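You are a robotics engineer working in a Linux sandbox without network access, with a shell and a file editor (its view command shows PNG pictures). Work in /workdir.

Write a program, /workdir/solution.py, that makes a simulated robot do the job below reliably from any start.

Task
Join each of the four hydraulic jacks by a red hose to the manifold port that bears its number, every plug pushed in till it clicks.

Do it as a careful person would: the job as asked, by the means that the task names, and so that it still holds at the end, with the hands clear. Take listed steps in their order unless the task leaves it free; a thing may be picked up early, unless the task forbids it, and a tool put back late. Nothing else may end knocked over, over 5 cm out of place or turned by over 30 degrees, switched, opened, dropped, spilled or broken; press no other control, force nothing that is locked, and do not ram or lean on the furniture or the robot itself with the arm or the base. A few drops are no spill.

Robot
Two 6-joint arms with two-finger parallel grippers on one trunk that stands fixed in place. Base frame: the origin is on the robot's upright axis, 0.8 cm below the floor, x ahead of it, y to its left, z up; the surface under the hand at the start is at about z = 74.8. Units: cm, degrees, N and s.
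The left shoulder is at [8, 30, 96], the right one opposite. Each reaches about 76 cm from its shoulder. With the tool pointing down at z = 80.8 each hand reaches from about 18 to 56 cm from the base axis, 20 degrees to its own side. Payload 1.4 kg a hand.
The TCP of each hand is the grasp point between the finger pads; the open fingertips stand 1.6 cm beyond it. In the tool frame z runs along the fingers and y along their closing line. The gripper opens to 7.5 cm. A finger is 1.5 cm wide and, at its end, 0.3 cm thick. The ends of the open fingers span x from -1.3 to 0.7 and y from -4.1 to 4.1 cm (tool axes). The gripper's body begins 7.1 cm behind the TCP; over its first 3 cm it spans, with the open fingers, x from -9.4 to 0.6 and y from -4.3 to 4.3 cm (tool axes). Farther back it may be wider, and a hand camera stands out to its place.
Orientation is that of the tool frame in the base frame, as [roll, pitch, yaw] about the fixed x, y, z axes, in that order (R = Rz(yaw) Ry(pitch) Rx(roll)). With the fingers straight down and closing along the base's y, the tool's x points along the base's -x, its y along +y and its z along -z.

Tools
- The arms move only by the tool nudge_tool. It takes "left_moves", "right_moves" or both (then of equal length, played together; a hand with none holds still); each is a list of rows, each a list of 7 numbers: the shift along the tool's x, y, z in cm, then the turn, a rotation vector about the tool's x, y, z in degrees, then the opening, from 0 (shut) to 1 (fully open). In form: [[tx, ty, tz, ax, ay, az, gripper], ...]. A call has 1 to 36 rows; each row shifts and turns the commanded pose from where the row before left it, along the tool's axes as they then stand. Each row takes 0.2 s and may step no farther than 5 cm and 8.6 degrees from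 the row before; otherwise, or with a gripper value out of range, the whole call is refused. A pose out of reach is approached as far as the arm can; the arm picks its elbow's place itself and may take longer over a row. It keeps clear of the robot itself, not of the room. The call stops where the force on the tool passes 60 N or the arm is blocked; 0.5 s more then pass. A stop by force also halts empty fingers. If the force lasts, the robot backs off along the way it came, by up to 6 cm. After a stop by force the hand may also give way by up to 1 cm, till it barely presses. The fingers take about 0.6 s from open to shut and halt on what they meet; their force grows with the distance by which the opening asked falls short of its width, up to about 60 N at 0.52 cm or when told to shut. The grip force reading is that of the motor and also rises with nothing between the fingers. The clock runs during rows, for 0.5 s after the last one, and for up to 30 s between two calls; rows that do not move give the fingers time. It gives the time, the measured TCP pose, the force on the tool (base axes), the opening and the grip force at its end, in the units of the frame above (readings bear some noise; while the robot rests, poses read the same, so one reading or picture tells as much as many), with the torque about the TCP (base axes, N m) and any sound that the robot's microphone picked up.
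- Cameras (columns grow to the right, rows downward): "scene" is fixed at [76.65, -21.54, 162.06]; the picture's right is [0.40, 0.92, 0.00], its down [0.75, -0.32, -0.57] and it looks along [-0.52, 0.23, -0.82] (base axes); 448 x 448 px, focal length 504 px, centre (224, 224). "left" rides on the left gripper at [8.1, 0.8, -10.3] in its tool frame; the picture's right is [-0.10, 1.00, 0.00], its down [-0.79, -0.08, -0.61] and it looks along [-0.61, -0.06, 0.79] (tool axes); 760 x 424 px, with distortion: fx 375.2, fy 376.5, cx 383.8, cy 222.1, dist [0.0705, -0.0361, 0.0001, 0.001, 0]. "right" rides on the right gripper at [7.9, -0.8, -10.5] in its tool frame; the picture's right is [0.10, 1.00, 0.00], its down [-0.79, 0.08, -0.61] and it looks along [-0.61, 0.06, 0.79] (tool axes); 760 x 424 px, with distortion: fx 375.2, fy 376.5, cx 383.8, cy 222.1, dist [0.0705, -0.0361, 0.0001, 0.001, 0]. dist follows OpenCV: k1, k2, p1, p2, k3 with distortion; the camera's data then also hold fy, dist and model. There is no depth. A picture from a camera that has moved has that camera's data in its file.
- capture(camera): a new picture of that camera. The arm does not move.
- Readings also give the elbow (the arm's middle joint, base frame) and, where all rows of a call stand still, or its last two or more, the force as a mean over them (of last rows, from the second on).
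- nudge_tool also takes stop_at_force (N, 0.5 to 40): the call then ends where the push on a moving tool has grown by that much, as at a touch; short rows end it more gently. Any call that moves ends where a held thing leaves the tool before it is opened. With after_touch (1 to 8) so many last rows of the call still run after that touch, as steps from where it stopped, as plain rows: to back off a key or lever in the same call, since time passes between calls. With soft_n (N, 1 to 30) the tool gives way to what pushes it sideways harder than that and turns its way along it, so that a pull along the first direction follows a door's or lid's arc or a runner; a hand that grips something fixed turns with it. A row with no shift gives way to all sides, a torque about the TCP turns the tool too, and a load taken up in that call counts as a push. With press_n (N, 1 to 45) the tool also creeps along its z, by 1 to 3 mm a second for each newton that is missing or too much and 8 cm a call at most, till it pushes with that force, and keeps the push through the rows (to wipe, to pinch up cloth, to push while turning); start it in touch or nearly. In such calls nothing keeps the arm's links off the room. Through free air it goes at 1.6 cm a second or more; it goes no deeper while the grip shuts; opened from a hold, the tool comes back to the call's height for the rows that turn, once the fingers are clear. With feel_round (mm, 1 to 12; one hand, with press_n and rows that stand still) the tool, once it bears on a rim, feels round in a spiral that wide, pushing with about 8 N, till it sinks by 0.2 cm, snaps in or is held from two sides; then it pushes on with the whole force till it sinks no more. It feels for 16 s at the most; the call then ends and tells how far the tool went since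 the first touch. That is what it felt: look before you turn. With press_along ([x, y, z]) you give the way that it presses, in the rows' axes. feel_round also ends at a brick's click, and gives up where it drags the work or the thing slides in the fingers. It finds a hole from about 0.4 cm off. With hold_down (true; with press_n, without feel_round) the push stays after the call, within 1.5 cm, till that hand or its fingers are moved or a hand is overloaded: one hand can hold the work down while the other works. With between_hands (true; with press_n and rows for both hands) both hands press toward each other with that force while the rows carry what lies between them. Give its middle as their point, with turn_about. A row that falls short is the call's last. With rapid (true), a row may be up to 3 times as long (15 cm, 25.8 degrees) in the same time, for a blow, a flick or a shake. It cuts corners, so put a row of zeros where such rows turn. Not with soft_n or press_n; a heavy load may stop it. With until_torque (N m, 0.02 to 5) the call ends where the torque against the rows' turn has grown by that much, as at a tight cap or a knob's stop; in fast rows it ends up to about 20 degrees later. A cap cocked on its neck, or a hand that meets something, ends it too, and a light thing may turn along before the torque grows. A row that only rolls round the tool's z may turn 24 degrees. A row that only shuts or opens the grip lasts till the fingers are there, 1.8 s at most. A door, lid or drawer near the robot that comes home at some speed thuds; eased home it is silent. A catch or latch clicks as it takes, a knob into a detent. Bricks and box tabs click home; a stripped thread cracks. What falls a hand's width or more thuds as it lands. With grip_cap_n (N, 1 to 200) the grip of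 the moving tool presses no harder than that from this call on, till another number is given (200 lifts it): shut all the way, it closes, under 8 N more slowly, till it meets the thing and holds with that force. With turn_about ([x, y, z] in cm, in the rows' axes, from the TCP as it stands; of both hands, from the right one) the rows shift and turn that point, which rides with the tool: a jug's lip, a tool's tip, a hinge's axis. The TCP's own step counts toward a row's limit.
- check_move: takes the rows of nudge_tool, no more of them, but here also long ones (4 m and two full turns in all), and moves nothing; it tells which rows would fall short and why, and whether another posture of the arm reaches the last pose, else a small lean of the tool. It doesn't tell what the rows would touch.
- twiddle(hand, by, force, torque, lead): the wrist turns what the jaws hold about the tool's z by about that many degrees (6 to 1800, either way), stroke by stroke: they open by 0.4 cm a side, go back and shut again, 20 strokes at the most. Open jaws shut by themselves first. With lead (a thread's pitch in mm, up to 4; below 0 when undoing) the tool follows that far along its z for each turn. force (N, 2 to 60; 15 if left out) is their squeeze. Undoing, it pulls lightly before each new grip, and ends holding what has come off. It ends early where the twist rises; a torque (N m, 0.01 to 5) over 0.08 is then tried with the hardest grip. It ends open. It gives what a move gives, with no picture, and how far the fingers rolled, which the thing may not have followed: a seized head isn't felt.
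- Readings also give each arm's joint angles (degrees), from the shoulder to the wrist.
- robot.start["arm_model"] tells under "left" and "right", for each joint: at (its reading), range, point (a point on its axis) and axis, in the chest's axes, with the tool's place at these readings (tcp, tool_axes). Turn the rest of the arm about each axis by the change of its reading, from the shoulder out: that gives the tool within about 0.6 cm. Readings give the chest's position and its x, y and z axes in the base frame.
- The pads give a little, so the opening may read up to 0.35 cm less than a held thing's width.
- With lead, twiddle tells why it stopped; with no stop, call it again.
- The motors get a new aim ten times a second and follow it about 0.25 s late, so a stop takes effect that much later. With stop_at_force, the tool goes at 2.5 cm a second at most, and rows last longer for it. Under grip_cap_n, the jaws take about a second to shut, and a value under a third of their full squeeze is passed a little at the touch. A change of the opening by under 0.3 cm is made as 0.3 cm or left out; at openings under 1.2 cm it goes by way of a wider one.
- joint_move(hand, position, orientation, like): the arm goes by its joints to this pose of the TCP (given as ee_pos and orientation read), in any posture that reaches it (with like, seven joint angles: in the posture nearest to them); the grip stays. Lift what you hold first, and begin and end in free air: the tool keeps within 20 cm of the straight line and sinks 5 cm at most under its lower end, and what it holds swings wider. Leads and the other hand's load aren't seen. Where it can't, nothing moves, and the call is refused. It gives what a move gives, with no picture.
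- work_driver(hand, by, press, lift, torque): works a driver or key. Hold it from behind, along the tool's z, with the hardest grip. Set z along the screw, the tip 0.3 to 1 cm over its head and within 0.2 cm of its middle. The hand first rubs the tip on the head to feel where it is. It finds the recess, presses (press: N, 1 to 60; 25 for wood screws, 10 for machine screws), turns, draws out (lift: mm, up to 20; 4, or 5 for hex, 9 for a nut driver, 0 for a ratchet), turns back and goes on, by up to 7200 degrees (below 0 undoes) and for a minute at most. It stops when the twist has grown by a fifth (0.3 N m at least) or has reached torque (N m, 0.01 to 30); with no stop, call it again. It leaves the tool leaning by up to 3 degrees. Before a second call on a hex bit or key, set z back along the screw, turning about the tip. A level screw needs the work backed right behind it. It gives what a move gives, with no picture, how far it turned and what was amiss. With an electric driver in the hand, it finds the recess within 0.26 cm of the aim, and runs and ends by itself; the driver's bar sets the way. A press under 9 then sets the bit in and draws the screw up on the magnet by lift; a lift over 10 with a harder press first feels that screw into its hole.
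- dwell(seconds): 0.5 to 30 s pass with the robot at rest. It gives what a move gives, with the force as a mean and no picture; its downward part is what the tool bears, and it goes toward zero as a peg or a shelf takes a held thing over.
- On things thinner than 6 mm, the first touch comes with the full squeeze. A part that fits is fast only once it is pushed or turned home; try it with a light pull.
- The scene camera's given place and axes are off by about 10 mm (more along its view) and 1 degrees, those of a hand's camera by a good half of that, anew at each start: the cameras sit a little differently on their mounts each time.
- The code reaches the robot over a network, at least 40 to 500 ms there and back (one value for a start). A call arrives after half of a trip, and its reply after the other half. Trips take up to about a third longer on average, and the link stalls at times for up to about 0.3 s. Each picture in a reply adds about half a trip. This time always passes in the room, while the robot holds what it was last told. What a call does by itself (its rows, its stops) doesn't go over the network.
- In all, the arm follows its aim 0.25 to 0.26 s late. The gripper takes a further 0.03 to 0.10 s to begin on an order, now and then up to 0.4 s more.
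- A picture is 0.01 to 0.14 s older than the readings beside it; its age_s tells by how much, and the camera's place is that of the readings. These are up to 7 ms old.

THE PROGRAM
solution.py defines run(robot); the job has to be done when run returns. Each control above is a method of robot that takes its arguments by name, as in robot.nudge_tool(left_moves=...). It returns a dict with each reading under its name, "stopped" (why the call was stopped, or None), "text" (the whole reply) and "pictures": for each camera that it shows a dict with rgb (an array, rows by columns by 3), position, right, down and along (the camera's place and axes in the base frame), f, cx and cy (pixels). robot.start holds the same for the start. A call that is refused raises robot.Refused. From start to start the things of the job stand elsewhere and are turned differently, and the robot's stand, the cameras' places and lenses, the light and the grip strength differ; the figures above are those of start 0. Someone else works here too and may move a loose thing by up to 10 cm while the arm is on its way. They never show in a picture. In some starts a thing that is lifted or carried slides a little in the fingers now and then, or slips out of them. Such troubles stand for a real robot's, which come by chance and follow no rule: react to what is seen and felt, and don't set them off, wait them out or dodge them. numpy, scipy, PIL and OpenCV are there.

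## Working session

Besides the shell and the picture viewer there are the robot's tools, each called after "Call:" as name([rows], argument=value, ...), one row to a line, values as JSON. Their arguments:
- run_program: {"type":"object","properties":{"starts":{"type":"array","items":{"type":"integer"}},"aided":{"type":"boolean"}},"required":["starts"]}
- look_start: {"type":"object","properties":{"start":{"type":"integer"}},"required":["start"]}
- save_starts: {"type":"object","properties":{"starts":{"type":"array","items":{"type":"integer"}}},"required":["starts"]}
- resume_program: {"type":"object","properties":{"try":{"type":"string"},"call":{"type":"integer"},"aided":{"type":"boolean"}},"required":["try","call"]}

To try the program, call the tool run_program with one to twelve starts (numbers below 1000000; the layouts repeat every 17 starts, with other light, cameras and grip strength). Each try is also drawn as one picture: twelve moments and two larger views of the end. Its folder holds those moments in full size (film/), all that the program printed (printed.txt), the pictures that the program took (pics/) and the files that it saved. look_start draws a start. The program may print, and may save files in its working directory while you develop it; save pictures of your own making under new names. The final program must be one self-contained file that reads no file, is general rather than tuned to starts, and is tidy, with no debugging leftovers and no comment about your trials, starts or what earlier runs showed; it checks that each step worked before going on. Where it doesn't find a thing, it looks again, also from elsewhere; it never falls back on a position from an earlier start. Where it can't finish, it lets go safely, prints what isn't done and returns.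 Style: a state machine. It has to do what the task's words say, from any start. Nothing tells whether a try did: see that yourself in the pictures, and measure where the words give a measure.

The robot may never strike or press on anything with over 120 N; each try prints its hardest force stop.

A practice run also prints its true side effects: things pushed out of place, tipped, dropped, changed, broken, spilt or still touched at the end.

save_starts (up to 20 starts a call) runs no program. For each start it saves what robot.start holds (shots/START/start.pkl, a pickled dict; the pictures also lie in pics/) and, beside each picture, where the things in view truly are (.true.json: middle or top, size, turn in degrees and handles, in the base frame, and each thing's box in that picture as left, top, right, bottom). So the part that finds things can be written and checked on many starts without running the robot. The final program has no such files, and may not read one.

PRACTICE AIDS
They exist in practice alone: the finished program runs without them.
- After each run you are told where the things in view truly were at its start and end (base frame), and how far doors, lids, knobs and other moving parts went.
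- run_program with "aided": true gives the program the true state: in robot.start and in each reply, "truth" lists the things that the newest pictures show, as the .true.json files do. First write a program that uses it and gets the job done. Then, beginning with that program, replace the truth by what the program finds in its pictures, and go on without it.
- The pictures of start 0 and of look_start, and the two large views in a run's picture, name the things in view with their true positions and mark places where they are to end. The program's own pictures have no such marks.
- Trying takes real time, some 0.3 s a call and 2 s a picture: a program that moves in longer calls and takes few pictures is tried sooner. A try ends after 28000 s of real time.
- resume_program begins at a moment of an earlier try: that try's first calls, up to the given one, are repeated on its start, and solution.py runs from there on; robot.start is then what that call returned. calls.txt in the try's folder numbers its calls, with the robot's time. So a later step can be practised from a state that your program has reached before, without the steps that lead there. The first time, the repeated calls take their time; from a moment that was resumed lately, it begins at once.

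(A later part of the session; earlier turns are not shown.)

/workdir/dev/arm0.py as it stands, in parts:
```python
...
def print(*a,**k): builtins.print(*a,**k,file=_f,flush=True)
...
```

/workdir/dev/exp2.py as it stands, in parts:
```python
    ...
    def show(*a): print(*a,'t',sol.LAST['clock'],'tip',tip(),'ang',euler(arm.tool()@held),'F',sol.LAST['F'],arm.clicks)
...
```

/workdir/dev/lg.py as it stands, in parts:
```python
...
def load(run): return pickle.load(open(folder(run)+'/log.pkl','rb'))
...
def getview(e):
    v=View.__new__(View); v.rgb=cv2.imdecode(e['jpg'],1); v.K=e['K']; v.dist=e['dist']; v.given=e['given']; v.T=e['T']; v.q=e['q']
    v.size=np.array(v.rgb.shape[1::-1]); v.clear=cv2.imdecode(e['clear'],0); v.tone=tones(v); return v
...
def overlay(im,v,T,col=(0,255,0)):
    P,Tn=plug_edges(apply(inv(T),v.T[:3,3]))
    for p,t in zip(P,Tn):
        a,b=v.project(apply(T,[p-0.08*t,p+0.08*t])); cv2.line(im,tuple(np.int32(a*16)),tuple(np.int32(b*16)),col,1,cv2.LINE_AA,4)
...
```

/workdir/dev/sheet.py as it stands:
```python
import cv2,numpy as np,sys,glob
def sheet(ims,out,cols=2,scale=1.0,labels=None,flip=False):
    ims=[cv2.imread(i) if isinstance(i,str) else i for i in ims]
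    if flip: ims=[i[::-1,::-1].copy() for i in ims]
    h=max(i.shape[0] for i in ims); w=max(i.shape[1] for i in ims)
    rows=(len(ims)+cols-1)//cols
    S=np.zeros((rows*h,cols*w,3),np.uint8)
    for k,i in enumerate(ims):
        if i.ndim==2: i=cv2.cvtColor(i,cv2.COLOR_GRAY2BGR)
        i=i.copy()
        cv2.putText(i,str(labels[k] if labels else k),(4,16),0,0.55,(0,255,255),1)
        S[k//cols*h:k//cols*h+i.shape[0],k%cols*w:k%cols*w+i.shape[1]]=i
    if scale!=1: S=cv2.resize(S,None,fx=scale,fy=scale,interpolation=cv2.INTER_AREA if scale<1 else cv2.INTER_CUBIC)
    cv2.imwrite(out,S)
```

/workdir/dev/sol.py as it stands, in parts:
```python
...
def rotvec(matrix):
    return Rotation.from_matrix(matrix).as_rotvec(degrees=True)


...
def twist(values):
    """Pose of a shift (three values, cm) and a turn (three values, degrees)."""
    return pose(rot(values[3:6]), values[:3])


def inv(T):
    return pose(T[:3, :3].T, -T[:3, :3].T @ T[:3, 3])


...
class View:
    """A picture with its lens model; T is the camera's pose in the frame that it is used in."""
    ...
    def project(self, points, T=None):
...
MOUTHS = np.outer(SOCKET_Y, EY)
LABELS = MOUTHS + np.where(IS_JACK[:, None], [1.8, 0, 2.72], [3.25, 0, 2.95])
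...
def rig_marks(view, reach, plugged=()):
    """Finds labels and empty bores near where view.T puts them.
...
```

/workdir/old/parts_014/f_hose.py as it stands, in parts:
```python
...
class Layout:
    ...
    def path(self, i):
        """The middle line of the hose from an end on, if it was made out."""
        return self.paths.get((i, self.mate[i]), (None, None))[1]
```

```bash
cd /workdir && head -40 runs/017_start5/log.txt; ls runs/017_start5 shots; python - <<'E'
import sys; sys.path.insert(0,'dev')
from lg import *
for run in ('017_start5','017_start9','017_start0','017_start12'):
    L=load(run)
    print(run)
    for i,e in enumerate(L[:12]):
        m=e['marks']
        print(i,e['side'],e['n'],None if m is None else (len(m[0]),np.round(m[2],1)),e['K'][0,0],e['dist'])
E
```

```text
    0 c0 v-1 == locate left None
   16 c13 v3 calib [15, 0, 5, 10] [-50.15   2.89 -78.13  -0.43  -0.29   1.62   0.25   4.67  -1.58  -0.31  -0.94   1.38  -0.83   0.16   0.03  -0.14   0.09  -0.62]
   31 c26 v7 calib [16, 5, 5, 9] [-49.5    4.37 -79.37   0.01  -0.02   1.99   0.01   0.71  -0.19   1.31   0.58   1.81   0.1   -0.12   1.07   0.41   0.17   0.26]
   31 c26 v7 partners [1, 0, 7, 6] [2, 3, 4, 5]
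   31 c26 v7 == survey left None
   36 c30 v8 survey left 14 missing 1 surplus -1 sure [1, 1, 1, 1, 1, 1, 1] [30, 30]
   44 c35 v9 survey right 12 missing 0 surplus 0 sure [1, 1, 1, 1, 1, 1, 1, 1] [65, 65]
   44 c35 v9 == choose right None
   44 c35 v9 options [(2, 'l', 17, 0, (0, 30)), (7, 'r', 17, 0, (0, 30)), (5, 'r', 18, 0, (0, 30)), (4, 'r', 18, 0, (0, 30)), (6, 'r', 21, 0, (0, 30)), (1, 'l', 29, 0, (0, 30)), (0, 'l', 32, 0, (0, 30)), (3, 'l', 38, 4, (0, 30))]
   44 c35 v9 chose [-6.02 12.02 -3.86] 2 for 2
   44 c35 v9 == grasp right 2
   56 c39 v10    lying q 0.97 6 [-5.67 12.13 -3.92] [-0.39  1.02  1.12] miss [1.62 0.1 ]
   58 c41 v11    lying q 1.0 5 [-5.68 12.16 -3.9 ] [-0.43  1.15  0.98] miss [ 0.24 -0.09]
   61 c43 v11    down [-0.05  0.    0.2 ]
   65 c46 v12    held q 0.9 n 6 tip [-3.47  5.7  -1.33] ang [1.75 0.05 1.96] H [ 1.36 -0.   -0.94] tilt 29.7 w 2.06
   65 c46 v12 == carry left 2
   67 c48 v13    held q 0.87 n 7 tip [-2.83 -0.06  2.85] ang [-0.01  0.06 -0.62] H [ 1.11  0.01 -0.82] tilt 29.4 w 2.06
   67 c48 v13 == align left 2
   69 c50 v14    held q 0.96 n 4 tip [-1.97 -0.1  -0.  ] ang [-0.35  0.44 -1.03] H [ 1.19 -0.   -0.87] tilt 29.4 w 2.06
   71 c52 v15    held q 0.94 n 6 tip [-0.72 -0.04  0.05] ang [-1.35 -0.    0.22] H [ 1.17  0.   -0.86] tilt 29.6 w 2.06
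   73 c54 v16    held q 0.96 n 6 tip [-0.48 -0.09 -0.05] ang [-0.38  0.16 -0.16] H [ 1.16  0.   -0.85] tilt 29.7 w 2.06
   73 c54 v16 == push left 2
   74 c55 v16   push 3 () kept 3 click 0
   74 c56 v17    held q 0.94 n 6 tip [0.33 0.03 0.08] ang [ 0.26 -0.27  0.92] H [ 1.15  0.   -0.84] tilt 30.2 w 2.06
   76 c57 v17   push 7 () kept 7 click 0
   76 c58 v18    held q 0.89 n 6 tip [0.74 0.03 0.16] ang [ 0.65 -1.63  0.65] H [ 1.12  0.01 -0.82] tilt 29.3 w 2.06
   77 c59 v18   push 11 () kept 11 click 0
   77 c60 v19    held q 0.91 n 6 tip [0.96 0.02 0.07] ang [1.36 0.17 0.41] H [ 1.16  0.   -0.84] tilt 30.2 w 2.06
   79 c61 v19   push 15 () kept 15 click 0
   79 c62 v20    held q 0.91 n 6 tip [1.08 0.03 0.03] ang [1.74 0.67 0.37] H [ 1.18  0.   -0.86] tilt 30.6 w 2.06
   80 c63 v20   push 19 () kept 19 click 0
   80 c64 v21    held q 0.87 n 6 tip [ 1.12  0.04 -0.01] ang [1.73 1.44 0.21] H [ 1.17  0.01 -0.85] tilt 31.2 w 2.06
   82 c65 v21   push 19 (28,) kept 19 click 0
   82 c66 v22    held q 0.91 n 6 tip [ 1.2   0.04 -0.01] ang [1.86 1.38 0.33] H [ 1.16  0.   -0.86] tilt 31.3 w 2.06
   84 c67 v22    !! left ['heard: snap'] F [-19.1, 2.2, -2.8]
   84 c67 v22   push 19 (34,) kept 19 click 1
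   86 c68 v22 == release left 2
   90 c71 v23    seated 2 q 0.97 9 [ 1.6  -0.02 -0.13] [ 0.35  2.54 -0.21] False
   90 c71 v23 == survey left 2
   95 c75 v24 survey left 13 missing 1 surplus -1 sure [1, 1, 1, 1, 1, 1, 1] [38, 39]
runs/017_start5:
calls.txt
film
film.png
log.pkl
log.txt
pics
printed.txt
solution.py
state.pkl

shots:
0
1
10
11
12
13
14
15
16
2
3
4
5
6
7
8
9
017_start5
0 right 15 (16, array([0. , 0.2, 2.1, 1.7, 0.5, 1. , 0.4, 0.5, 0.3, 0.3, 0.3, 1.9, 1.8, 1.7, 0.5, 0.5])) 375.2 [ 0.07 -0.04  0.    0.    0.  ]
1 right 0 None 375.2 [ 0.07 -0.04  0.    0.    0.  ]
2 right 5 (5, array([0.1, 0.5, 1.4, 1.3, 0.7])) 375.2 [ 0.07 -0.04  0.    0.    0.  ]
3 right 10 (10, array([0.4, 0.4, 0.3, 0.2, 0.4, 0.4, 0.5, 0.4, 0.7, 0.7])) 375.2 [ 0.07 -0.04  0.    0.    0.  ]
4 left 16 (16, array([0.4, 0.8, 1.3, 0.7, 1.2, 0.5, 0.4, 0.4, 0.4, 0.5, 0.4, 0.3, 0.5, 0.4, 0.7, 0.3])) 375.2 [ 0.07 -0.04  0.    0.    0.  ]
5 left 5 (5, array([0.3, 0.5, 0.4, 0.1, 0.1])) 375.2 [ 0.07 -0.04  0.    0.    0.  ]
6 left 5 (5, array([0.4, 0.5, 0.3, 0.2, 0.2])) 375.2 [ 0.07 -0.04  0.    0.    0.  ]
7 left 9 (9, array([0. , 0.4, 0.4, 0.2, 0.1, 0.3, 0.1, 0.4, 0.2])) 375.2 [ 0.07 -0.04  0.    0.    0.  ]
8 left 14 (14, array([0.3, 0.6, 0.7, 0.7, 1.3, 1.4, 0.4, 0.6, 0.2, 0.5, 0.6, 0.5, 0.6, 0.4])) 375.2 [ 0.07 -0.04  0.    0.    0.  ]
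9 right 12 (14, array([0.9, 0.7, 0.5, 0.6, 1.2, 1.4, 0.9, 1. , 0.7, 0.6, 0.5, 0.4, 3.4, 3.6])) 375.2 [ 0.07 -0.04  0.    0.    0.  ]
10 left 6 (6, array([1.3, 1.3, 0.2, 0.3, 0.2, 0.1])) 375.2 [ 0.07 -0.04  0.    0.    0.  ]
11 left 5 (5, array([1.4, 1.7, 0.2, 0.3, 0.2])) 375.2 [ 0.07 -0.04  0.    0.    0.  ]
017_start9
0 right 15 (15, array([0.2, 0.4, 0.2, 0.2, 0.3, 0.1, 0.4, 0.1, 0.3, 0.3, 0.3, 1.1, 0.6, 0.2, 0.5])) 375.2 [ 0.07 -0.04  0.    0.    0.  ]
1 right 6 (6, array([0.2, 0.4, 0.4, 0.1, 0.2, 0.3])) 375.2 [ 0.07 -0.04  0.    0.    0.  ]
2 right 6 (6, array([0.2, 0.1, 0.1, 0.3, 0.5, 0.3])) 375.2 [ 0.07 -0.04  0.    0.    0.  ]
3 right 8 (8, array([0.3, 0.3, 0.3, 0.1, 0.2, 0.3, 0.4, 0.3])) 375.2 [ 0.07 -0.04  0.    0.    0.  ]
4 left 16 (16, array([0.3, 0.5, 0.4, 0.6, 0.5, 0.8, 0.6, 0.4, 0.4, 0.4, 0.4, 0.4, 0.5, 0.7, 0.3, 0.3])) 375.2 [ 0.07 -0.04  0.    0.    0.  ]
5 left 0 None 375.2 [ 0.07 -0.04  0.    0.    0.  ]
6 left 8 (8, array([0.5, 0.4, 0.3, 0.1, 0.1, 0.2, 0.1, 0.1])) 375.2 [ 0.07 -0.04  0.    0.    0.  ]
7 left 9 (9, array([0.2, 0.3, 0.2, 0.2, 0.1, 0.4, 0.1, 0.3, 0.3])) 375.2 [ 0.07 -0.04  0.    0.    0.  ]
8 left 16 (16, array([1. , 0.9, 0.2, 0.5, 0.4, 0.6, 0.5, 0.6, 0.7, 0.7, 1. , 0.9, 0.9, 0.6, 0.8, 0.5])) 375.2 [ 0.07 -0.04  0.    0.    0.  ]
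9 left 4 (4, array([0.1, 0.4, 0.2, 0.3])) 375.2 [ 0.07 -0.04  0.    0.    0.  ]
10 left 4 (4, array([0.9, 0.6, 0.6, 0.3])) 375.2 [ 0.07 -0.04  0.    0.    0.  ]
11 left 5 (5, array([0.9, 0.6, 0.6, 0.2, 0.3])) 375.2 [ 0.07 -0.04  0.    0.    0.  ]
017_start0
0 right 16 (16, array([0.4, 0.7, 0.4, 0.4, 0.4, 0.8, 0. , 0.7, 1.1, 0.9, 1.1, 1. , 0.4, 0.7, 0.3, 0.4])) 375.2 [ 0.07 -0.04  0.    0.    0.  ]
1 right 5 (5, array([0.2, 0.4, 0.1, 0.3, 0.2])) 375.2 [ 0.07 -0.04  0.    0.    0.  ]
2 right 9 (9, array([0.3, 1.1, 0.1, 0.4, 0.2, 0.1, 0.3, 0.4, 0.3])) 375.2 [ 0.07 -0.04  0.    0.    0.  ]
3 right 9 (9, array([0.2, 0.1, 0.2, 0.2, 0.2, 0.3, 0.5, 0.2, 0.2])) 375.2 [ 0.07 -0.04  0.    0.    0.  ]
4 left 16 (16, array([0.2, 0.5, 0.2, 0.5, 0.8, 0.6, 0.5, 0.6, 0.6, 0.6, 0.7, 0.5, 0.1, 0.4, 0.4, 0.4])) 375.2 [ 0.07 -0.04  0.    0.    0.  ]
5 left 5 (5, array([0.3, 0.2, 0.2, 0.2, 0.1])) 375.2 [ 0.07 -0.04  0.    0.    0.  ]
6 left 6 (6, array([0.4, 0.4, 0.2, 0. , 0.1, 0. ])) 375.2 [ 0.07 -0.04  0.    0.    0.  ]
7 left 7 (7, array([0.7, 0.5, 0.1, 0.3, 0.1, 0.2, 0.2])) 375.2 [ 0.07 -0.04  0.    0.    0.  ]
8 left 6 (8, array([0.4, 0.9, 3.2, 2.9, 0.2, 0.4, 0.5, 0.4])) 375.2 [ 0.07 -0.04  0.    0.    0.  ]
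9 left 2 (2, array([0.6, 0.5])) 375.2 [ 0.07 -0.04  0.    0.    0.  ]
10 left 3 (3, array([0.1, 0.6, 0.5])) 375.2 [ 0.07 -0.04  0.    0.    0.  ]
11 left 2 (2, array([0.6, 0.5])) 375.2 [ 0.07 -0.04  0.    0.    0.  ]
017_start12
0 right 16 (16, array([0.5, 0.2, 0.3, 0.2, 0.5, 0.3, 0.2, 0.3, 0.2, 0.3, 0.5, 0.6, 0.7, 0.5, 0.4, 0.5])) 375.2 [ 0.07 -0.04  0.    0.    0.  ]
1 right 5 (5, array([0.1, 0.3, 0.2, 0.2, 0.3])) 375.2 [ 0.07 -0.04  0.    0.    0.  ]
2 right 8 (8, array([0.2, 0.2, 0.4, 0.2, 0.2, 0.3, 0.4, 0.3])) 375.2 [ 0.07 -0.04  0.    0.    0.  ]
3 right 10 (10, array([0.1, 0.2, 0.1, 0.1, 0.2, 0.3, 0.5, 0.4, 0.5, 0.4])) 375.2 [ 0.07 -0.04  0.    0.    0.  ]
4 left 16 (16, array([0.2, 0.3, 0.1, 0.4, 0.5, 0.3, 0.3, 0.2, 0.2, 0.2, 0.6, 0.4, 0.2, 0.3, 0.3, 0.3])) 375.2 [ 0.07 -0.04  0.    0.    0.  ]
5 left 5 (5, array([0.2, 0.3, 0.4, 0.2, 0.3])) 375.2 [ 0.07 -0.04  0.    0.    0.  ]
6 left 7 (7, array([0.5, 0.3, 0.2, 0.3, 0.1, 0.1, 0.1])) 375.2 [ 0.07 -0.04  0.    0.    0.  ]
7 left 10 (10, array([0.2, 0.3, 0.3, 0.1, 0. , 0.3, 0.1, 0.2, 0.2, 0.1])) 375.2 [ 0.07 -0.04  0.    0.    0.  ]
8 left 9 (13, array([3.4, 3.4, 1.1, 1.2, 1.9, 1.9, 2.6, 2.4, 1.1, 0.9, 0.6, 0.5, 0.3])) 375.2 [ 0.07 -0.04  0.    0.    0.  ]
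9 right 4 (4, array([0.7, 0.7, 0.7, 0.7])) 375.2 [ 0.07 -0.04  0.    0.    0.  ]
10 right 2 (2, array([0.7, 0.6])) 375.2 [ 0.07 -0.04  0.    0.    0.  ]
11 right 2 (2, array([0.5, 0.5])) 375.2 [ 0.07 -0.04  0.    0.    0.  ]
```

```bash
cd /workdir && ls shots/5 shots/5/pics; python - <<'E'
import json,glob,pickle
for s in (0,5):
    for f in sorted(glob.glob(f'shots/{s}/pics/*scene*.true.json')):
        d=json.load(open(f))
        print(json.dumps(d)[:3000])
for s in range(17):
    st=pickle.load(open(f'shots/{s}/start.pkl','rb'))
    print(s,{k:(v['f'],v['cx'],v['cy']) for k,v in st['pictures'].items()})
E
```

```text
shots/5:
pics
start.pkl

shots/5/pics:
000_left.json
000_left.png
000_left.true.json
000_right.json
000_right.png
000_right.true.json
000_scene.json
000_scene.png
000_scene.true.json
{"time_s": 0.0, "things": [{"name": "red hydraulic hose", "centre": [30.1, 24.3, 75.4], "corners": [[38.1, 29.3, 75.8], [22.4, 24.8, 75.2], [23.9, 20.9, 75.2], [39.5, 23.4, 75.8]], "top_z": 75.8, "box": [309, 193, 382, 258]}, {"name": "hose plug", "centre": [42.0, 24.1, 75.8], "size": [2.2, 1.9, 5.6], "yaw": -74.0, "tilt": 90, "foot_top_z": [74.8, 76.7], "box": [358, 255, 383, 278]}, {"name": "hose plug", "centre": [40.6, 29.7, 75.8], "size": [2.2, 1.9, 5.6], "yaw": -80.0, "tilt": 90, "foot_top_z": [74.8, 76.7], "box": [379, 240, 402, 263]}, {"name": "red hydraulic hose", "centre": [34.3, 7.8, 75.4], "corners": [[27.2, 10.9, 75.2], [27.2, 6.7, 75.2], [42.7, 3.5, 75.8], [43.6, 10.2, 75.8]], "top_z": 75.8, "box": [253, 229, 312, 306]}, {"name": "hose plug", "centre": [45.2, 3.1, 75.8], "size": [2.2, 1.9, 5.6], "yaw": -99.0, "tilt": 90, "foot_top_z": [74.8, 76.7], "box": [274, 305, 289, 335]}, {"name": "hose plug", "centre": [46.2, 10.1, 75.8], "size": [2.2, 1.9, 5.6], "yaw":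 -93.0, "tilt": 90, "foot_top_z": [74.8, 76.7], "box": [308, 296, 326, 319]}, {"name": "red hydraulic hose", "centre": [28.7, -2.9, 75.5], "corners": [[37.0, -1.4, 75.5], [21.6, -2.1, 75.3], [22.3, -5.9, 75.2], [37.4, -3.2, 75.8]], "top_z": 76.1, "box": [189, 229, 240, 295]}, {"name": "hose plug", "centre": [39.4, -0.5, 76.0], "size": [2.2, 1.9, 5.6], "yaw": 112.0, "tilt": 99, "foot_top_z": [74.6, 77.3], "box": [238, 289, 262, 310]}, {"name": "hose plug", "centre": [39.9, -3.7, 75.8], "size": [2.2, 1.9, 5.6], "yaw": 78.0, "tilt": 90, "foot_top_z": [74.8, 76.8], "box": [228, 294, 243, 323]}, {"name": "red hydraulic hose", "centre": [29.6, -12.9, 75.9], "corners": [[24.6, -7.8, 75.4], [23.3, -12.6, 75.3], [36.8, -19.4, 75.8], [38.1, -13.2, 76.7]], "top_z": 78.0, "box": [147, 245, 190, 324]}, {"name": "hose plug", "centre": [40.6, -13.9, 76.0], "size": [2.2, 1.9, 5.6], "yaw": -105.0, "tilt": 76, "foot_top_z": [74.4, 77.7], "box": [178, 315, 191, 348]}, {"name": "hose plug", "centre": [38.7, -21.2, 75.8], "size": [2.2, 1.9, 5.6], "yaw": -132.0, "tilt": 90, "foot_top_z": [74.8, 76.7], "box": [134, 323, 152, 353]}, {"name": "top plate", "centre": [40.5, 41.0, 75.9], "size": [15.0, 15.0, 2.2], "yaw": -88.0, "tilt": 0, "foot_top_z": [74.8, 77.0], "box": [399, 206, 448, 267]}, {"name": "gear wheel", "centre": [24.8, 46.0, 75.5], "size": [5.4, 5.4, 1.4], "yaw": -68.0, "tilt": 0, "foot_top_z": [74.8, 76.2], "box": [399, 161, 426, 183]}, {"name": "candle holder", "centre": [33.5, 56.3, 76.0], "size": [10.4, 10.4, 2.4], "yaw": -88.0, "tilt": 0, "foot_top_z": [74.8, 77.2]}]}
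{"time_s": 0.0, "things": [{"name": "red hydraulic hose", "centre": [27.2, 21.2, 75.5], "corners": [[23.8, 28.0, 75.3], [21.1, 24.8, 75.3], [30.2, 11.9, 76.0], [36.9, 18.0, 75.9]], "top_z": 76.0, "box": [315, 301, 377, 352]}, {"name": "hose plug", "centre": [32.0, 10.0, 75.9], "size": [2.2, 1.9, 5.6], "yaw": -137.0, "tilt": 89, "foot_top_z": [74.9, 76.9], "box": [282, 297, 315, 309]}, {"name": "hose plug", "centre": [38.9, 16.4, 75.9], "size": [2.2, 1.9, 5.6], "yaw": -129.0, "tilt": 90, "foot_top_z": [74.9, 76.8], "box": [285, 345, 320, 359]}, {"name": "red hydraulic hose", "centre": [33.0, 9.6, 75.5], "corners": [[41.9, 12.6, 75.9], [25.6, 11.9, 75.3], [26.1, 7.8, 75.3], [41.9, 6.6, 75.9]], "top_z": 75.9, "box": [245, 277, 331, 349]}, {"name": "hose plug", "centre": [44.5, 6.6, 75.9], "size": [2.2, 1.9, 5.6], "yaw": -90.0, "tilt": 90, "foot_top_z": [74.9, 76.8], "box": [221, 323, 248, 348]}, {"name": "hose plug", "centre": [44.5, 12.6, 75.9], "size": [2.2, 1.9, 5.6], "yaw": -90.0, "tilt": 90, "foot_top_z": [74.9, 76.8], "box": [248, 345, 275, 372]}, {"name": "red hydraulic hose", "centre": [29.7, -11.3, 75.5], "corners": [[25.0, -6.1, 75.3], [23.3, -11.7, 75.3], [35.5, -19.6, 75.9], [40.1, -9.7, 75.9]], "top_z": 75.9, "box": [171, 215, 260, 268]}, {"name": "hose plug", "centre": [42.6, -10.2, 75.9], "size": [2.2, 1.9, 5.6], "yaw": -101.0, "tilt": 90, "foot_top_z": [74.9, 76.8], "box": [160, 264, 189, 281]}, {"name": "hose plug", "centre": [37.7, -21.0, 75.9], "size": [2.2, 1.9, 5.6], "yaw": -122.0, "tilt": 90, "foot_top_z": [74.9, 76.8], "box": [142, 222, 171, 234]}, {"name": "red hydraulic hose", "centre": [28.6, -33.6, 75.5], "corners": [[35.1, -26.0, 75.9], [21.5, -33.4, 75.3], [24.5, -38.3, 75.3], [38.7, -35.1, 75.9]], "top_z": 75.9, "box": [108, 156, 178, 208]}, {"name":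 "hose plug", "centre": [37.4, -24.8, 75.9], "size": [2.2, 1.9, 5.6], "yaw": -63.0, "tilt": 90, "foot_top_z": [74.9, 76.8], "box": [137, 206, 153, 228]}, {"name": "hose plug", "centre": [41.2, -34.6, 75.9], "size": [2.2, 1.9, 5.6], "yaw": -77.0, "tilt": 90, "foot_top_z": [74.9, 76.8], "box": [90, 193, 111, 212]}, {"name": "top plate", "centre": [43.5, 34.5, 76.0], "size": [15.0, 15.0, 2.2], "yaw": -91.0, "tilt": 0, "foot_top_z": [74.9, 77.1], "box": [328, 405, 433, 448]}, {"name": "filter candle", "centre": [40.0, 47.3, 82.1], "size": [2.2, 2.2, 12.7], "yaw": -91.0, "tilt": 0, "foot_top_z": [75.7, 88.4]}, {"name": "filter candle", "centre": [40.2, 52.9, 82.1], "size": [2.2, 2.2, 12.7], "yaw": -91.0, "tilt": 0, "foot_top_z": [75.7, 88.4]}, {"name": "candle holder", "centre": [37.3, 50.1, 76.1], "size": [10.4, 10.4, 2.4], "yaw": -91.0, "tilt": 0, "foot_top_z": [74.9, 77.3]}]}
0 {'scene': (504.5, 224.0, 224.0), 'right': (375.2, 383.8, 222.1), 'left': (375.2, 383.8, 222.1)}
1 {'scene': (520.2, 224.0, 224.0), 'right': (375.2, 383.8, 222.1), 'left': (375.2, 383.8, 222.1)}
2 {'scene': (503.0, 224.0, 224.0), 'right': (375.2, 383.8, 222.1), 'left': (375.2, 383.8, 222.1)}
3 {'scene': (519.9, 224.0, 224.0), 'right': (375.2, 383.8, 222.1), 'left': (375.2, 383.8, 222.1)}
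4 {'scene': (509.1, 224.0, 224.0), 'right': (375.2, 383.8, 222.1), 'left': (375.2, 383.8, 222.1)}
5 {'scene': (542.7, 224.0, 224.0), 'right': (375.2, 383.8, 222.1), 'left': (375.2, 383.8, 222.1)}
6 {'scene': (553.8, 224.0, 224.0), 'right': (375.2, 383.8, 222.1), 'left': (375.2, 383.8, 222.1)}
7 {'scene': (492.7, 224.0, 224.0), 'right': (375.2, 383.8, 222.1), 'left': (375.2, 383.8, 222.1)}
8 {'scene': (534.2, 224.0, 224.0), 'right': (375.2, 383.8, 222.1), 'left': (375.2, 383.8, 222.1)}
9 {'scene': (500.2, 224.0, 224.0), 'right': (375.2, 383.8, 222.1), 'left': (375.2, 383.8, 222.1)}
10 {'scene': (511.6, 224.0, 224.0), 'right': (375.2, 383.8, 222.1), 'left': (375.2, 383.8, 222.1)}
11 {'scene': (524.4, 224.0, 224.0), 'right': (375.2, 383.8, 222.1), 'left': (375.2, 383.8, 222.1)}
12 {'scene': (545.3, 224.0, 224.0), 'right': (375.2, 383.8, 222.1), 'left': (375.2, 383.8, 222.1)}
13 {'scene': (543.2, 224.0, 224.0), 'right': (375.2, 383.8, 222.1), 'left': (375.2, 383.8, 222.1)}
14 {'scene': (522.2, 224.0, 224.0), 'right': (375.2, 383.8, 222.1), 'left': (375.2, 383.8, 222.1)}
15 {'scene': (534.8, 224.0, 224.0), 'right': (375.2, 383.8, 222.1), 'left': (375.2, 383.8, 222.1)}
16 {'scene': (534.7, 224.0, 224.0), 'right': (375.2, 383.8, 222.1), 'left': (375.2, 383.8, 222.1)}
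```

```bash
cd /workdir && cat > dev/t_ba.py <<'E'
import sys; sys.path.insert(0,'/workdir/dev')
from lg import *
from scipy.optimize import least_squares
def marks_free(v,plugged):
    T0=v.T.copy()
    for reach in (2.2,1.2,0.8):
        P,px,_=rig_marks(v,reach,plugged)
        if len(P)<4: return None
        f=lambda x: np.r_[(v.project(P,T0@twist(x))-px).ravel(), x/np.r_[1,1,1,3,3,3]]
        x=least_squares(f,np.zeros(6),loss='soft_l1',f_scale=3).x
        v.T=T0@twist(x)
    return P,px
def ba(run,nmax=40,free_f=True):
    L=load(run); obs=[]
    ALL=np.vstack([LABELS,MOUTHS])
    for i,e in enumerate(L):
        if e['held'] is not None: continue
        v=getview(e); m=marks_free(v,())
        if m is None or len(m[0])<5: continue
        obs.append((i,v,cdist(m[0],ALL).argmin(1),m[1]))
        if len(obs)>=nmax: break
    def f(x):
        P=ALL+x[:48].reshape(16,3); r=[x[:48]/2.0,[x[48]/(5 if free_f else 0.001)]]
        for k,(i,v,idx,px) in enumerate(obs):
            c=v.K[:2,2]
            r.append((((v.project(P[idx],v.T@twist(x[49+6*k:55+6*k]))-c)*(1+x[48]/100)+c)-px).ravel()/0.3)
        return np.concatenate(r)
    s=least_squares(f,np.zeros(49+6*len(obs)),loss='soft_l1',f_scale=1.5,max_nfev=30)
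    print(run,len(obs),'f%',s.x[48],'med',np.median(np.abs(s.fun[49:]))*0.3)
    print(np.c_[s.x[:24].reshape(8,3),s.x[24:48].reshape(8,3)].T)
for r in sys.argv[1:]: ba(r,20)
E
timeout 560 python dev/t_ba.py 017_start5 017_start9 & timeout 560 python dev/t_ba.py 017_start0 017_start12 > /tmp/o2; wait; cat /tmp/o2
```

```text
017_start5 20 f% 0.9050769678411061 med 0.11002490574750823
[[-0.04  0.03 -0.01  0.    0.01  0.    0.06  0.01]
 [-0.1   0.01  0.03  0.02  0.04  0.04  0.02 -0.08]
 [ 0.05  0.01 -0.01 -0.01 -0.01  0.    0.01  0.06]
 [-0.03 -0.03  0.09  0.    0.01  0.   -0.05 -0.06]
 [-0.05  0.01 -0.01  0.05  0.06  0.05  0.01 -0.09]
 [-0.01  0.01 -0.06  0.   -0.02 -0.02 -0.   -0.01]]
017_start9 20 f% -0.11556405970761163 med 0.09887981807759161
[[ 0.11 -0.   -0.03 -0.01 -0.01 -0.02  0.04  0.03]
 [ 0.06  0.01 -0.01 -0.03 -0.03 -0.02  0.    0.07]
 [ 0.02  0.03  0.01 -0.01  0.    0.02  0.02  0.01]
 [-0.08 -0.06 -0.    0.04  0.04  0.03  0.03 -0.1 ]
 [ 0.05 -0.01 -0.03 -0.04 -0.04 -0.05 -0.    0.07]
 [ 0.04  0.   -0.03 -0.06 -0.06 -0.04 -0.04  0.07]]
017_start0 20 f% 1.7246502667256205 med 0.1152268764259361
[[ 0.08  0.04 -0.06 -0.03 -0.01 -0.03  0.06  0.05]
 [ 0.   -0.03  0.01  0.    0.02  0.02 -0.   -0.01]
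 [-0.04  0.01  0.03  0.02  0.02  0.03 -0.    0.  ]
 [-0.02 -0.04  0.01 -0.01 -0.    0.01 -0.01 -0.03]
 [-0.01 -0.04  0.01  0.03  0.03  0.01 -0.01 -0.02]
 [-0.    0.02 -0.01 -0.   -0.01 -0.01 -0.03 -0.01]]
017_start12 20 f% -0.16460767316762728 med 0.11193266307520845
[[ 0.05  0.03 -0.03 -0.02 -0.04 -0.03  0.08  0.04]
 [ 0.02  0.01 -0.   -0.03 -0.02 -0.02 -0.01  0.05]
 [ 0.02  0.01  0.01 -0.    0.01  0.01  0.    0.02]
 [-0.03 -0.01 -0.01  0.01  0.01 -0.    0.01 -0.05]
 [ 0.03  0.01 -0.01 -0.02 -0.02 -0.02 -0.01  0.05]
 [ 0.01 -0.01 -0.02 -0.02 -0.03 -0.01 -0.02  0.02]]
```

```bash
cd /workdir && ls runs/017_start5/pics | head; ls runs/017_start5/pics | wc -l; head -40 runs/017_start5/calls.txt | cut -c1-200
```

```text
000_left.json
000_left.png
000_right.json
000_right.png
000_scene.json
000_scene.png
003_right.json
003_right.png
006_right.json
006_right.png
710
1 1.8 s nudge_tool
2 3.8 s nudge_tool
3 4.0 s capture
4 5.8 s nudge_tool
5 6.0 s capture
6 8.2 s nudge_tool
7 8.4 s capture
8 10.7 s nudge_tool
9 10.9 s capture
10 12.8 s nudge_tool
11 13.0 s capture
12 15.6 s nudge_tool
13 15.8 s capture
14 18.3 s nudge_tool
15 20.1 s nudge_tool
16 20.3 s capture
17 22.1 s nudge_tool
18 22.3 s capture
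19 24.3 s nudge_tool
20 24.5 s capture
21 26.4 s nudge_tool
22 26.6 s capture
23 28.5 s nudge_tool
24 28.7 s capture
25 31.0 s nudge_tool
26 31.2 s capture
27 33.5 s nudge_tool
28 33.7 s capture
29 35.7 s nudge_tool
30 35.9 s capture
31 40.2 s nudge_tool
32 42.1 s nudge_tool
33 42.3 s capture
34 44.4 s nudge_tool
35 44.5 s capture
36 51.6 s nudge_tool
37 54.6 s nudge_tool
38 56.4 s nudge_tool
39 56.5 s capture
40 58.1 s nudge_tool
```

```bash
cd /workdir && python - <<'E'
import sys,json,glob; sys.path.insert(0,'dev')
from lg import *
from PIL import Image
def pic(run,n):
    f=glob.glob(f'runs/{run}/pics/{n:03d}_*.json')[0]; d=json.load(open(f)); d['rgb']=np.array(Image.open(f[:-4]+'png').convert('RGB')); return d
print({k:v for k,v in pic('017_start5',5).items() if k!='rgb'})
print(sorted(glob.glob('runs/017_start5/pics/*.png'))[:30])
for run in ('017_start5','017_start0'):
  fs=sorted(glob.glob(f'runs/{run}/pics/*.json'))[3:40]
  for a,b in zip(fs,fs[1:]):
    A,B=[View(pic(run,int(f.split('/')[-1][:3]))) for f in (a,b)]
    D=inv(A.given)@B.given
    if np.linalg.norm(D[:3,3])<2:
        g=[cv2.cvtColor(v.rgb,cv2.COLOR_RGB2GRAY).astype(np.float32)[:150,200:560] for v in (A,B)]
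        print(a[-16:],b[-16:],D[:3,3],rotvec(D[:3,:3]),cv2.phaseCorrelate(*g))
E
```

```text
Traceback (most recent call last):
  File "<stdin>", line 6, in <module>
  File "<stdin>", line 5, in pic
IndexError: list index out of range
```

```bash
cd /workdir && ls runs/017_start5/pics/*.png | head -30 | xargs -n1 basename | tr '\n' ' '; python - <<'E'
import sys,json,glob; sys.path.insert(0,'dev')
from lg import *
from PIL import Image
def pic(f):
    d=json.load(open(f)); d['rgb']=np.array(Image.open(f[:-4]+'png').convert('RGB')); return d
print({k:v for k,v in pic('runs/017_start5/pics/003_right.json').items() if k!='rgb'})
for run in ('017_start5','017_start0'):
  fs=sorted(glob.glob(f'runs/{run}/pics/*.json'))[3:40]
  for a,b in zip(fs,fs[1:]):
    A,B=[View(pic(f)) for f in (a,b)]
    D=inv(A.given)@B.given
    if np.linalg.norm(D[:3,3])<2:
        g=[cv2.cvtColor(v.rgb,cv2.COLOR_RGB2GRAY).astype(np.float32)[:150,200:560] for v in (A,B)]
        print(a[-16:],b[-16:],D[:3,3],rotvec(D[:3,:3]),cv2.phaseCorrelate(*g))
E
```

```text
000_left.png 000_right.png 000_scene.png 003_right.png 006_right.png 008_right.png 010_right.png 013_right.png 015_right.png 019_left.png 021_left.png 024_left.png 026_left.png 028_left.png 031_left.png 033_left.png 035_left.png 039_right.png 041_right.png 046_left.png 049_left.png 055_left.png 057_left.png 059_left.png 062_left.png 064_left.png 066_left.png 068_left.png 071_left.png 073_left.png {'position': [17.24, -22.79, 109.38], 'right': [-0.0992, 0.9951, 0.0046], 'down': [0.7846, 0.0754, 0.6154], 'along': [0.612, 0.0647, -0.7883], 'f': 375.2, 'cx': 383.8, 'cy': 222.1, 'fy': 376.5, 'dist': [0.0705, -0.0361, 0.0001, 0.001, 0], 'model': 'radial', 'age_s': 0.096}
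s/006_right.json s/008_right.json [ 0.16 -0.02  0.11] [ 0.01 -0.67 -0.14] ((3.543122747515497, 0.08486444488463007), 0.8446986237278691)
cs/021_left.json cs/024_left.json [-0.1   0.06  0.06] [-0.15  0.3  -0.18] ((-0.06748865282082761, -1.158201249701193), 0.8069770082544397)
cs/033_left.json cs/035_left.json [-0.02  0.01 -0.04] [-0.09 -0.26 -0.08] ((1.5631329577651059, 0.2839328373267165), 1.1614266532615378)
s/039_right.json s/041_right.json [ 0.1   0.11 -0.01] [-0.01  0.2   0.1 ] ((-2.8501682082813886, -1.002569109407446), 0.7974010526869032)
cs/046_left.json cs/049_left.json [ 0.42 -0.08  1.52] [-0.5  -0.06  0.46] ((9.55290355685679, -14.085352624012614), 0.02683698551743119)
cs/049_left.json cs/055_left.json [ 0.24  0.13 -0.44] [-0.19 -0.54 -0.29] ((-2.263013696177069, -1.2273950239787723), 0.08331628206041124)
cs/059_left.json cs/062_left.json [0.05 0.35 1.15] [-0.75  0.64 -0.74] ((-0.2447236023548669, -6.245990196737637), 0.19662216758728027)
cs/062_left.json cs/064_left.json [-0.01 -0.01  0.28] [ 0.08 -0.03  0.39] ((-0.1796062113367327, -0.35726834128736584), 0.6688374621073405)
cs/064_left.json cs/066_left.json [0.12 0.19 0.76] [-1.16  0.62 -0.55] ((-0.015542635063098942, -11.917639777735715), 0.31133822321008753)
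cs/066_left.json cs/068_left.json [0.15 0.11 0.51] [-0.62  0.08  0.36] ((-0.042898616290187874, -6.337136523656966), 0.518017674198857)
cs/068_left.json cs/071_left.json [0.12 0.35 0.31] [0.71 0.05 0.38] ((-0.17268906248202143, -2.919677827036182), 0.5021497845826326)
cs/071_left.json cs/073_left.json [0.08 0.11 0.2 ] [-0.06  0.14  0.3 ] ((-0.2655893379735801, -0.43255166246142096), 0.5884810504206904)
cs/073_left.json cs/075_left.json [0.07 0.1  0.16] [0.01 0.05 0.28] ((-0.09692213144430184, -0.4049205911609448), 0.6250837729418719)
cs/075_left.json cs/077_left.json [0.   0.02 0.1 ] [-0.19  0.03 -0.03] ((-0.16492134547161186, -0.4553078153101353), 0.6628297924465604)
cs/086_left.json cs/089_left.json [-0.01  0.   -0.03] [ 0.05 -0.01 -0.24] ((0.774887502870854, 0.2275317159372463), 0.9198366526850947)
s/093_right.json s/095_right.json [ 0.01 -0.03  0.  ] [-0.1   0.12 -0.12] ((-0.5838131601833823, 0.5328814304980369), 0.9845737951773185)
cs/100_left.json cs/103_left.json [ 0.15 -0.45  1.72] [ 0.09 -0.48  0.73] ((5.957297031865437, 1.4289191373109844), 0.08070142322116428)
cs/103_left.json cs/109_left.json [ 0.38  0.25 -0.55] [-0.32 -0.31 -0.33] ((-17.5357453057168, -0.39081712860959783), 0.4096655476888021)
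s/006_right.json s/008_right.json [0.06 0.   0.06] [-0.21  0.06 -0.05] ((-1.348315950168029, -1.3189593896973406), 0.9035915143048322)
cs/021_left.json cs/023_left.json [0.   0.01 0.01] [-0.11  0.17 -0.02] ((-1.233844572019649, -0.7613672581571507), 1.0076870837741427)
cs/033_left.json cs/035_left.json [ 0.    0.05 -0.1 ] [-0.2  -0.26  0.08] ((3.0848100721554204, -1.0032795071415705), 0.6169169274789316)
cs/039_left.json cs/041_left.json [ 0.81 -0.28  1.41] [-0.11 -0.18  0.5 ] ((-2.188976612590949, -6.090788893850501), 0.015399617513020833)
cs/041_left.json cs/047_left.json [ 0.02  0.04 -0.32] [ 0.38 -0.32 -0.44] ((0.41797354896772276, 4.5324103214575615), 0.4360639279683431)
cs/053_left.json cs/055_left.json [0.12 0.26 1.08] [-0.64  0.01  0.3 ] ((13.912471323782086, -0.7514317145573983), 0.6802794791327582)
cs/055_left.json cs/058_left.json [0.2  0.26 0.74] [-0.05  0.26  0.16] ((1.5067425698663044, -1.546930598444078), 0.882630532335352)
cs/058_left.json cs/060_left.json [0.   0.09 0.64] [-0.85  0.17 -0.31] ((7.9499596539056085, -3.5296282489957775), 0.6354462650440358)
cs/060_left.json cs/062_left.json [0.06 0.15 0.51] [-0.47  0.11 -0.16] ((4.890466360202538, -7.776478322469117), 0.5798452402044225)
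cs/062_left.json cs/064_left.json [0.21 0.38 0.36] [ 0.59 -0.31 -0.37] ((-0.09545388495868679, -1.3762078857952105), 0.3654275916064227)
cs/064_left.json cs/067_left.json [0.09 0.12 0.18] [ 0.07 -0.01  0.19] ((-0.41847619817647796, -1.0505901956592538), 0.7084647810194228)
cs/075_left.json cs/078_left.json [-0.07 -0.08 -0.05] [ 0.12  0.09 -0.11] ((0.958442475688031, 1.1063160346542986), 0.452710930718316)
s/083_right.json s/086_right.json [ 0.73 -0.57  1.09] [ 0.09 -0.23 -0.19] ((-17.19410814708303, 12.482853997966075), 0.6972626065148247)
s/086_right.json s/092_right.json [-0.52  0.43 -0.32] [-0.08 -0.47 -0.43] ((-0.21998603545847573, -0.07747580571597723), 0.16766117336131908)
s/096_right.json s/099_right.json [-0.15  0.17  1.12] [-0.95 -0.43  0.41] ((-0.24192864114772306, 0.14463611567735768), 0.2080609627476445)
s/099_right.json s/101_right.json [ 0.05 -0.07  0.28] [-0.27 -0.16  0.24] ((-0.41612303239486437, -0.05338122807596335), 0.6860285565411604)
s/101_right.json s/103_right.json [0.07 0.14 0.18] [-0.55 -0.56 -0.38] ((-0.4415796130384706, -0.0846059140597788), 0.5305619005273889)
s/103_right.json s/105_right.json [-0.05  0.07 -0.12] [ 0.52  0.34 -0.1 ] ((0.08812697942494196, 0.08161032828084558), 0.6985837162159108)
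```

```bash
cd /workdir && cat > dev/pm.py <<'E'
import sys; sys.path.insert(0,'/workdir/dev')
from lg import *
ims=[];labs=[];C={}
for a in sys.argv[1:]:
    r,i=a.split(':'); 
    if r not in C: C[r]=load(r)
    e=C[r][int(i)]; v=getview(e); im=v.rgb[...,::-1].copy()
    for p in v.project(np.vstack([LABELS,MOUTHS])): cv2.drawMarker(im,tuple(np.int32(p)),(0,0,255),0,7)
    if e['marks'] is not None:
        for p in e['marks'][1]: cv2.circle(im,tuple(np.int32(p)),3,(0,255,0),1)
    if e['held'] is not None: overlay(im,v,e['tool']@e['held'])
    elif e['plug'] is not None: overlay(im,v,e['plug'],(255,0,255))
    ims.append(im); labs.append(a)
sheet(ims,'/workdir/v/show.png',min(2,len(ims)),1.0 if len(ims)<=4 else 0.8,labels=labs,flip=True)
E
python dev/pm.py 017_start9:5 017_start5:1 017_start9:1 017_start5:0
```

```text
(no output)
```

View /workdir/v/show.png

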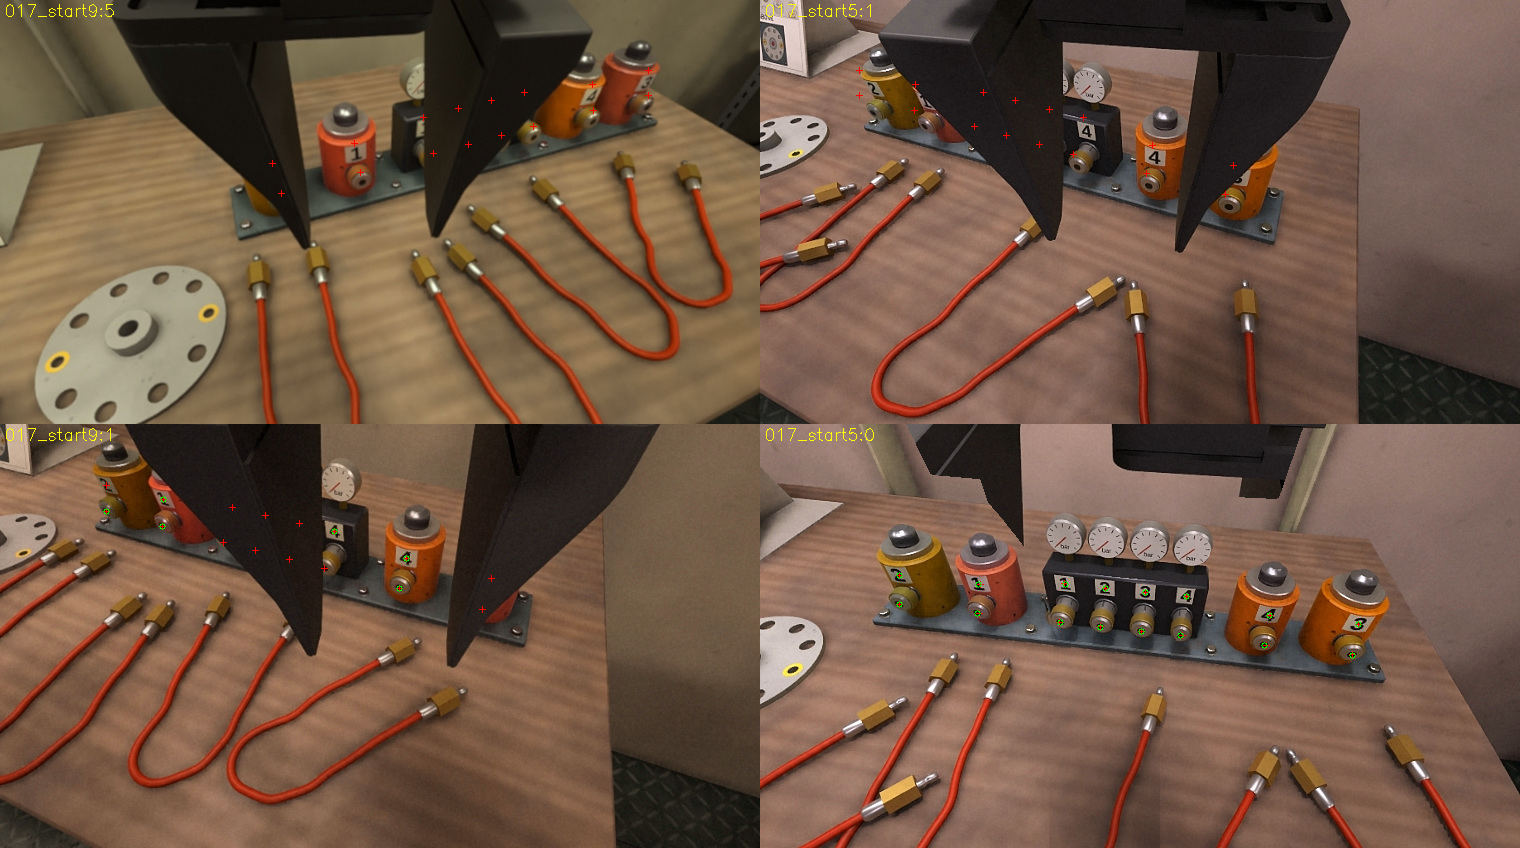

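```bash
cd /workdir && grep -n -B14 "SETBACK" runs/017_start12/log.txt | cut -c1-190 | sed -n 1,75p
```

```text
38-   72 c67 v22 == survey right 7
39-   77 c71 v23 survey right 7 missing 0 surplus 0 sure [1, 1, 1, 1, 1, 1, 1, 1] [39, 43]
40-   77 c71 v23 == choose right 7
41-   77 c71 v23 options [(5, 'r', 10, 0, (0, 30)), (0, 'l', 10, 0, (0, 30)), (2, 'l', 10, 0, (0, 30)), (4, 'r', 11, 2, (0, 36)), (3, 'l', 11, 0, (0, 30)), (1, 'l', 14, 0, (0, 30)), (6, 'r',
42-   77 c71 v23 chose [-10.13  -2.95  -3.9 ] 47 for 5
43-   77 c71 v23 == grasp right 5
44-   85 c74 v24    lying q 0.92 2 [-9.96 -2.83 -3.83] [ 0.26  0.45 46.03] miss [0.84 0.55]
45-   86 c76 v25    lying q 0.94 2 [-9.86 -2.75 -3.87] [ 0.89  0.22 46.13] miss [0.31 0.33]
46-   89 c78 v25    down [0.26 0.19 0.25]
47-   93 c81 v26    held q 0.89 n 4 tip [-9.02  5.66 -1.37] ang [ 1.34  1.81 46.44] H [ 0.97  0.   -0.91] tilt 30.6 w 2.06
48-   93 c81 v26 == carry right 5
49-   97 c84 v27    held q 0.93 n 8 tip [-2.86 -0.1   2.8 ] ang [ 0.27 -1.76 -0.44] H [ 0.72 -0.02 -0.8 ] tilt 28.8 w 2.06
50-   97 c84 v27 == recover right 5
51-  104 c89 v27    down [-0.07 -0.09  0.05]
52:  107 c91 v27 SETBACK the plug was not held well
--
84-  159 c137 v44    held q 0.91 n 5 tip [-0.57 -0.05 -0.24] ang [1.6  0.5  0.18] H [ 1.16  0.01 -0.92] tilt 29.1 w 2.06
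85-  160 c139 v45    held q 0.94 n 5 tip [-0.25 -0.07  0.01] ang [0.85 0.35 0.06] H [ 1.09  0.01 -0.9 ] tilt 29.3 w 2.06
86-  160 c139 v45 == push left 0
87-  161 c140 v45   push 3 () kept 3 click 0
88-  161 c141 v46    held q 0.96 n 5 tip [ 0.15 -0.01  0.08] ang [ 0.78 -0.16 -0.22] H [ 0.95  0.01 -0.83] tilt 29.8 w 2.06
89-  163 c142 v46   push 7 () kept 7 click 0
90-  163 c143 v47    held q 0.91 n 4 tip [0.72 0.03 0.18] ang [-0.65 -2.66  0.11] H [ 1.03  0.01 -0.83] tilt 27.6 w 2.06
91-  164 c144 v47   push 11 () kept 11 click 0
92-  164 c145 v48    held q 0.98 n 4 tip [1.16 0.01 0.04] ang [-0.44 -1.42 -0.17] H [ 1.04  0.01 -0.88] tilt 27.9 w 2.06
93-  165 c146 v48   push 15 () kept 15 click 0
94-  165 c147 v49    held q 0.87 n 4 tip [1.21 0.02 0.09] ang [-0.23 -3.23 -0.13] H [ 0.93  0.01 -0.87] tilt 25.0 w 2.06
95-  170 c151 v50    held q 0.93 n 5 tip [-2.16  0.18  0.01] ang [1.68 3.37 0.07] H [ 0.91  0.   -0.86] tilt 27.7 w 2.06
96-  170 c151 v50 == recover left 0
97-  178 c156 v50    down [-0.09 -0.02  0.04]
98:  181 c158 v50 SETBACK the plug was not held well
--
283-  470 c403 v137   push 19 () kept 19 click 0
284-  470 c404 v138    held q 0.95 n 4 tip [ 0.97 -0.03  0.06] ang [30.51 -0.18  0.04] H [ 0.81 -0.   -1.23] tilt 33.1 w 1.78
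285-  472 c405 v138    !! right ['heard: snap'] F [-12.2, 2.2, -7.4]
286-  472 c405 v138   push 19 (28,) kept 19 click 1
287-  474 c406 v138 == release right 6
288-  477 c409 v139    seated 6 q 0.97 5 [ 1.73  0.02 -0.24] [28.39  1.08 -0.25] False
289-  477 c409 v139 == survey right 6
290-  482 c413 v140 survey right 4 missing 1 surplus -1 sure [1] []
291-  491 c418 v141 survey left 8 missing 0 surplus 0 sure [1, 1] []
292-  491 c418 v141 == choose left 6
293-  491 c418 v141 options [(0, 'l', 11, 8, (0, 36))]
294-  491 c418 v141 chose [-10.24  17.9   -3.91] 55 for 0
295-  491 c418 v141 == grasp left 0
296-  498 c421 v142    lying q 0.18 0 [-9.79 18.36 -3.95] [-0.74 -2.1  52.98] miss [1.57 0.22]
297:  498 c421 v142 SETBACK the plug is no longer where it was
--
299-  503 c425 v143 survey left 4 missing 0 surplus 0 sure [1, 1] []
300-  503 c425 v143 == choose left 0
301-  503 c425 v143 options [(0, 'l', 9, 7, (0, 30))]
302-  503 c425 v143 chose [-10.    18.04  -3.93] 54 for 0
303-  503 c425 v143 == drag left 0
304-  509 c426 v143 drag right [-15.65  11.08  -3.29] [-180.   30. -130.] to [-22.65   8.08  -3.29] [  0.   0. -30.]
305-  514 c429 v144    lying q 0.69 0 [-9.95 18.49 -3.69] [ 3.99  0.99 50.44] miss [1.22 0.21]
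306-  516 c431 v145    lying q 0.81 0 [-9.73 18.43 -3.73] [ 1.87  1.34 52.58] miss [0.41 0.26]
307-  517 c433 v146    lying q 0.78 0 [-9.8  18.46 -3.74] [ 0.53  1.63 52.29] miss [-0.23 -0.25]
308-  520 c435 v146    down [0.06 0.03 0.6 ]
309-  521 c436 v146    down [0.03 0.06 0.58]
310-  523 c437 v146    pinched 0.66
311-  525 c438 v146    !! right ['right hand out of reach, approached as far as the arm can: row 7 (row 7: the arm would mee'] F [3.8, 2.1, 0.6]
312-  528 c440 v146    !! right ['right hand out of reach, approached as far as the arm can: row 1 (row 1: the arm would mee'] F [2.0, 0.4, 1.3]
313:  528 c440 v146 SETBACK a plug could not be pulled clear
--
316-  533 c444 v147 == choose right 0
317-  533 c444 v147 options [(0, 'l', 43, 41, (0, 30))]
318-  533 c444 v147 chose [-10.4   16.76  -3.82] 52 for 0
319-  533 c444 v147 == drag right 0
320-  538 c445 v147 drag left [-14.56  11.46  -3.29] [-180.   30. -130.] to [-21.56   9.96  -3.29] [  0.   0. -30.]
321-  542 c448 v148    lying q 0.65 0 [-9.97 17.03 -4.58] [16.62 13.71 50.42] miss [1.57 0.13]
322-  544 c450 v149    lying q 0.61 0 [-9.99 17.14 -4.49] [15.12 11.95 52.09] miss [ 0.28 -0.06]
323-  545 c452 v150    lying q 0.66 0 [-9.97 17.07 -4.28] [15.01  8.64 50.29] miss [-0.24  0.18]
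324-  546 c454 v151    lying q 0.64 0 [-10.03  17.03  -4.24] [12.21  8.42 50.34] miss [-0.14  0.03]
325-  549 c456 v151    down [ 0.02 -0.    0.43]
326-  550 c457 v151    down [0.04 0.02 0.43]
```

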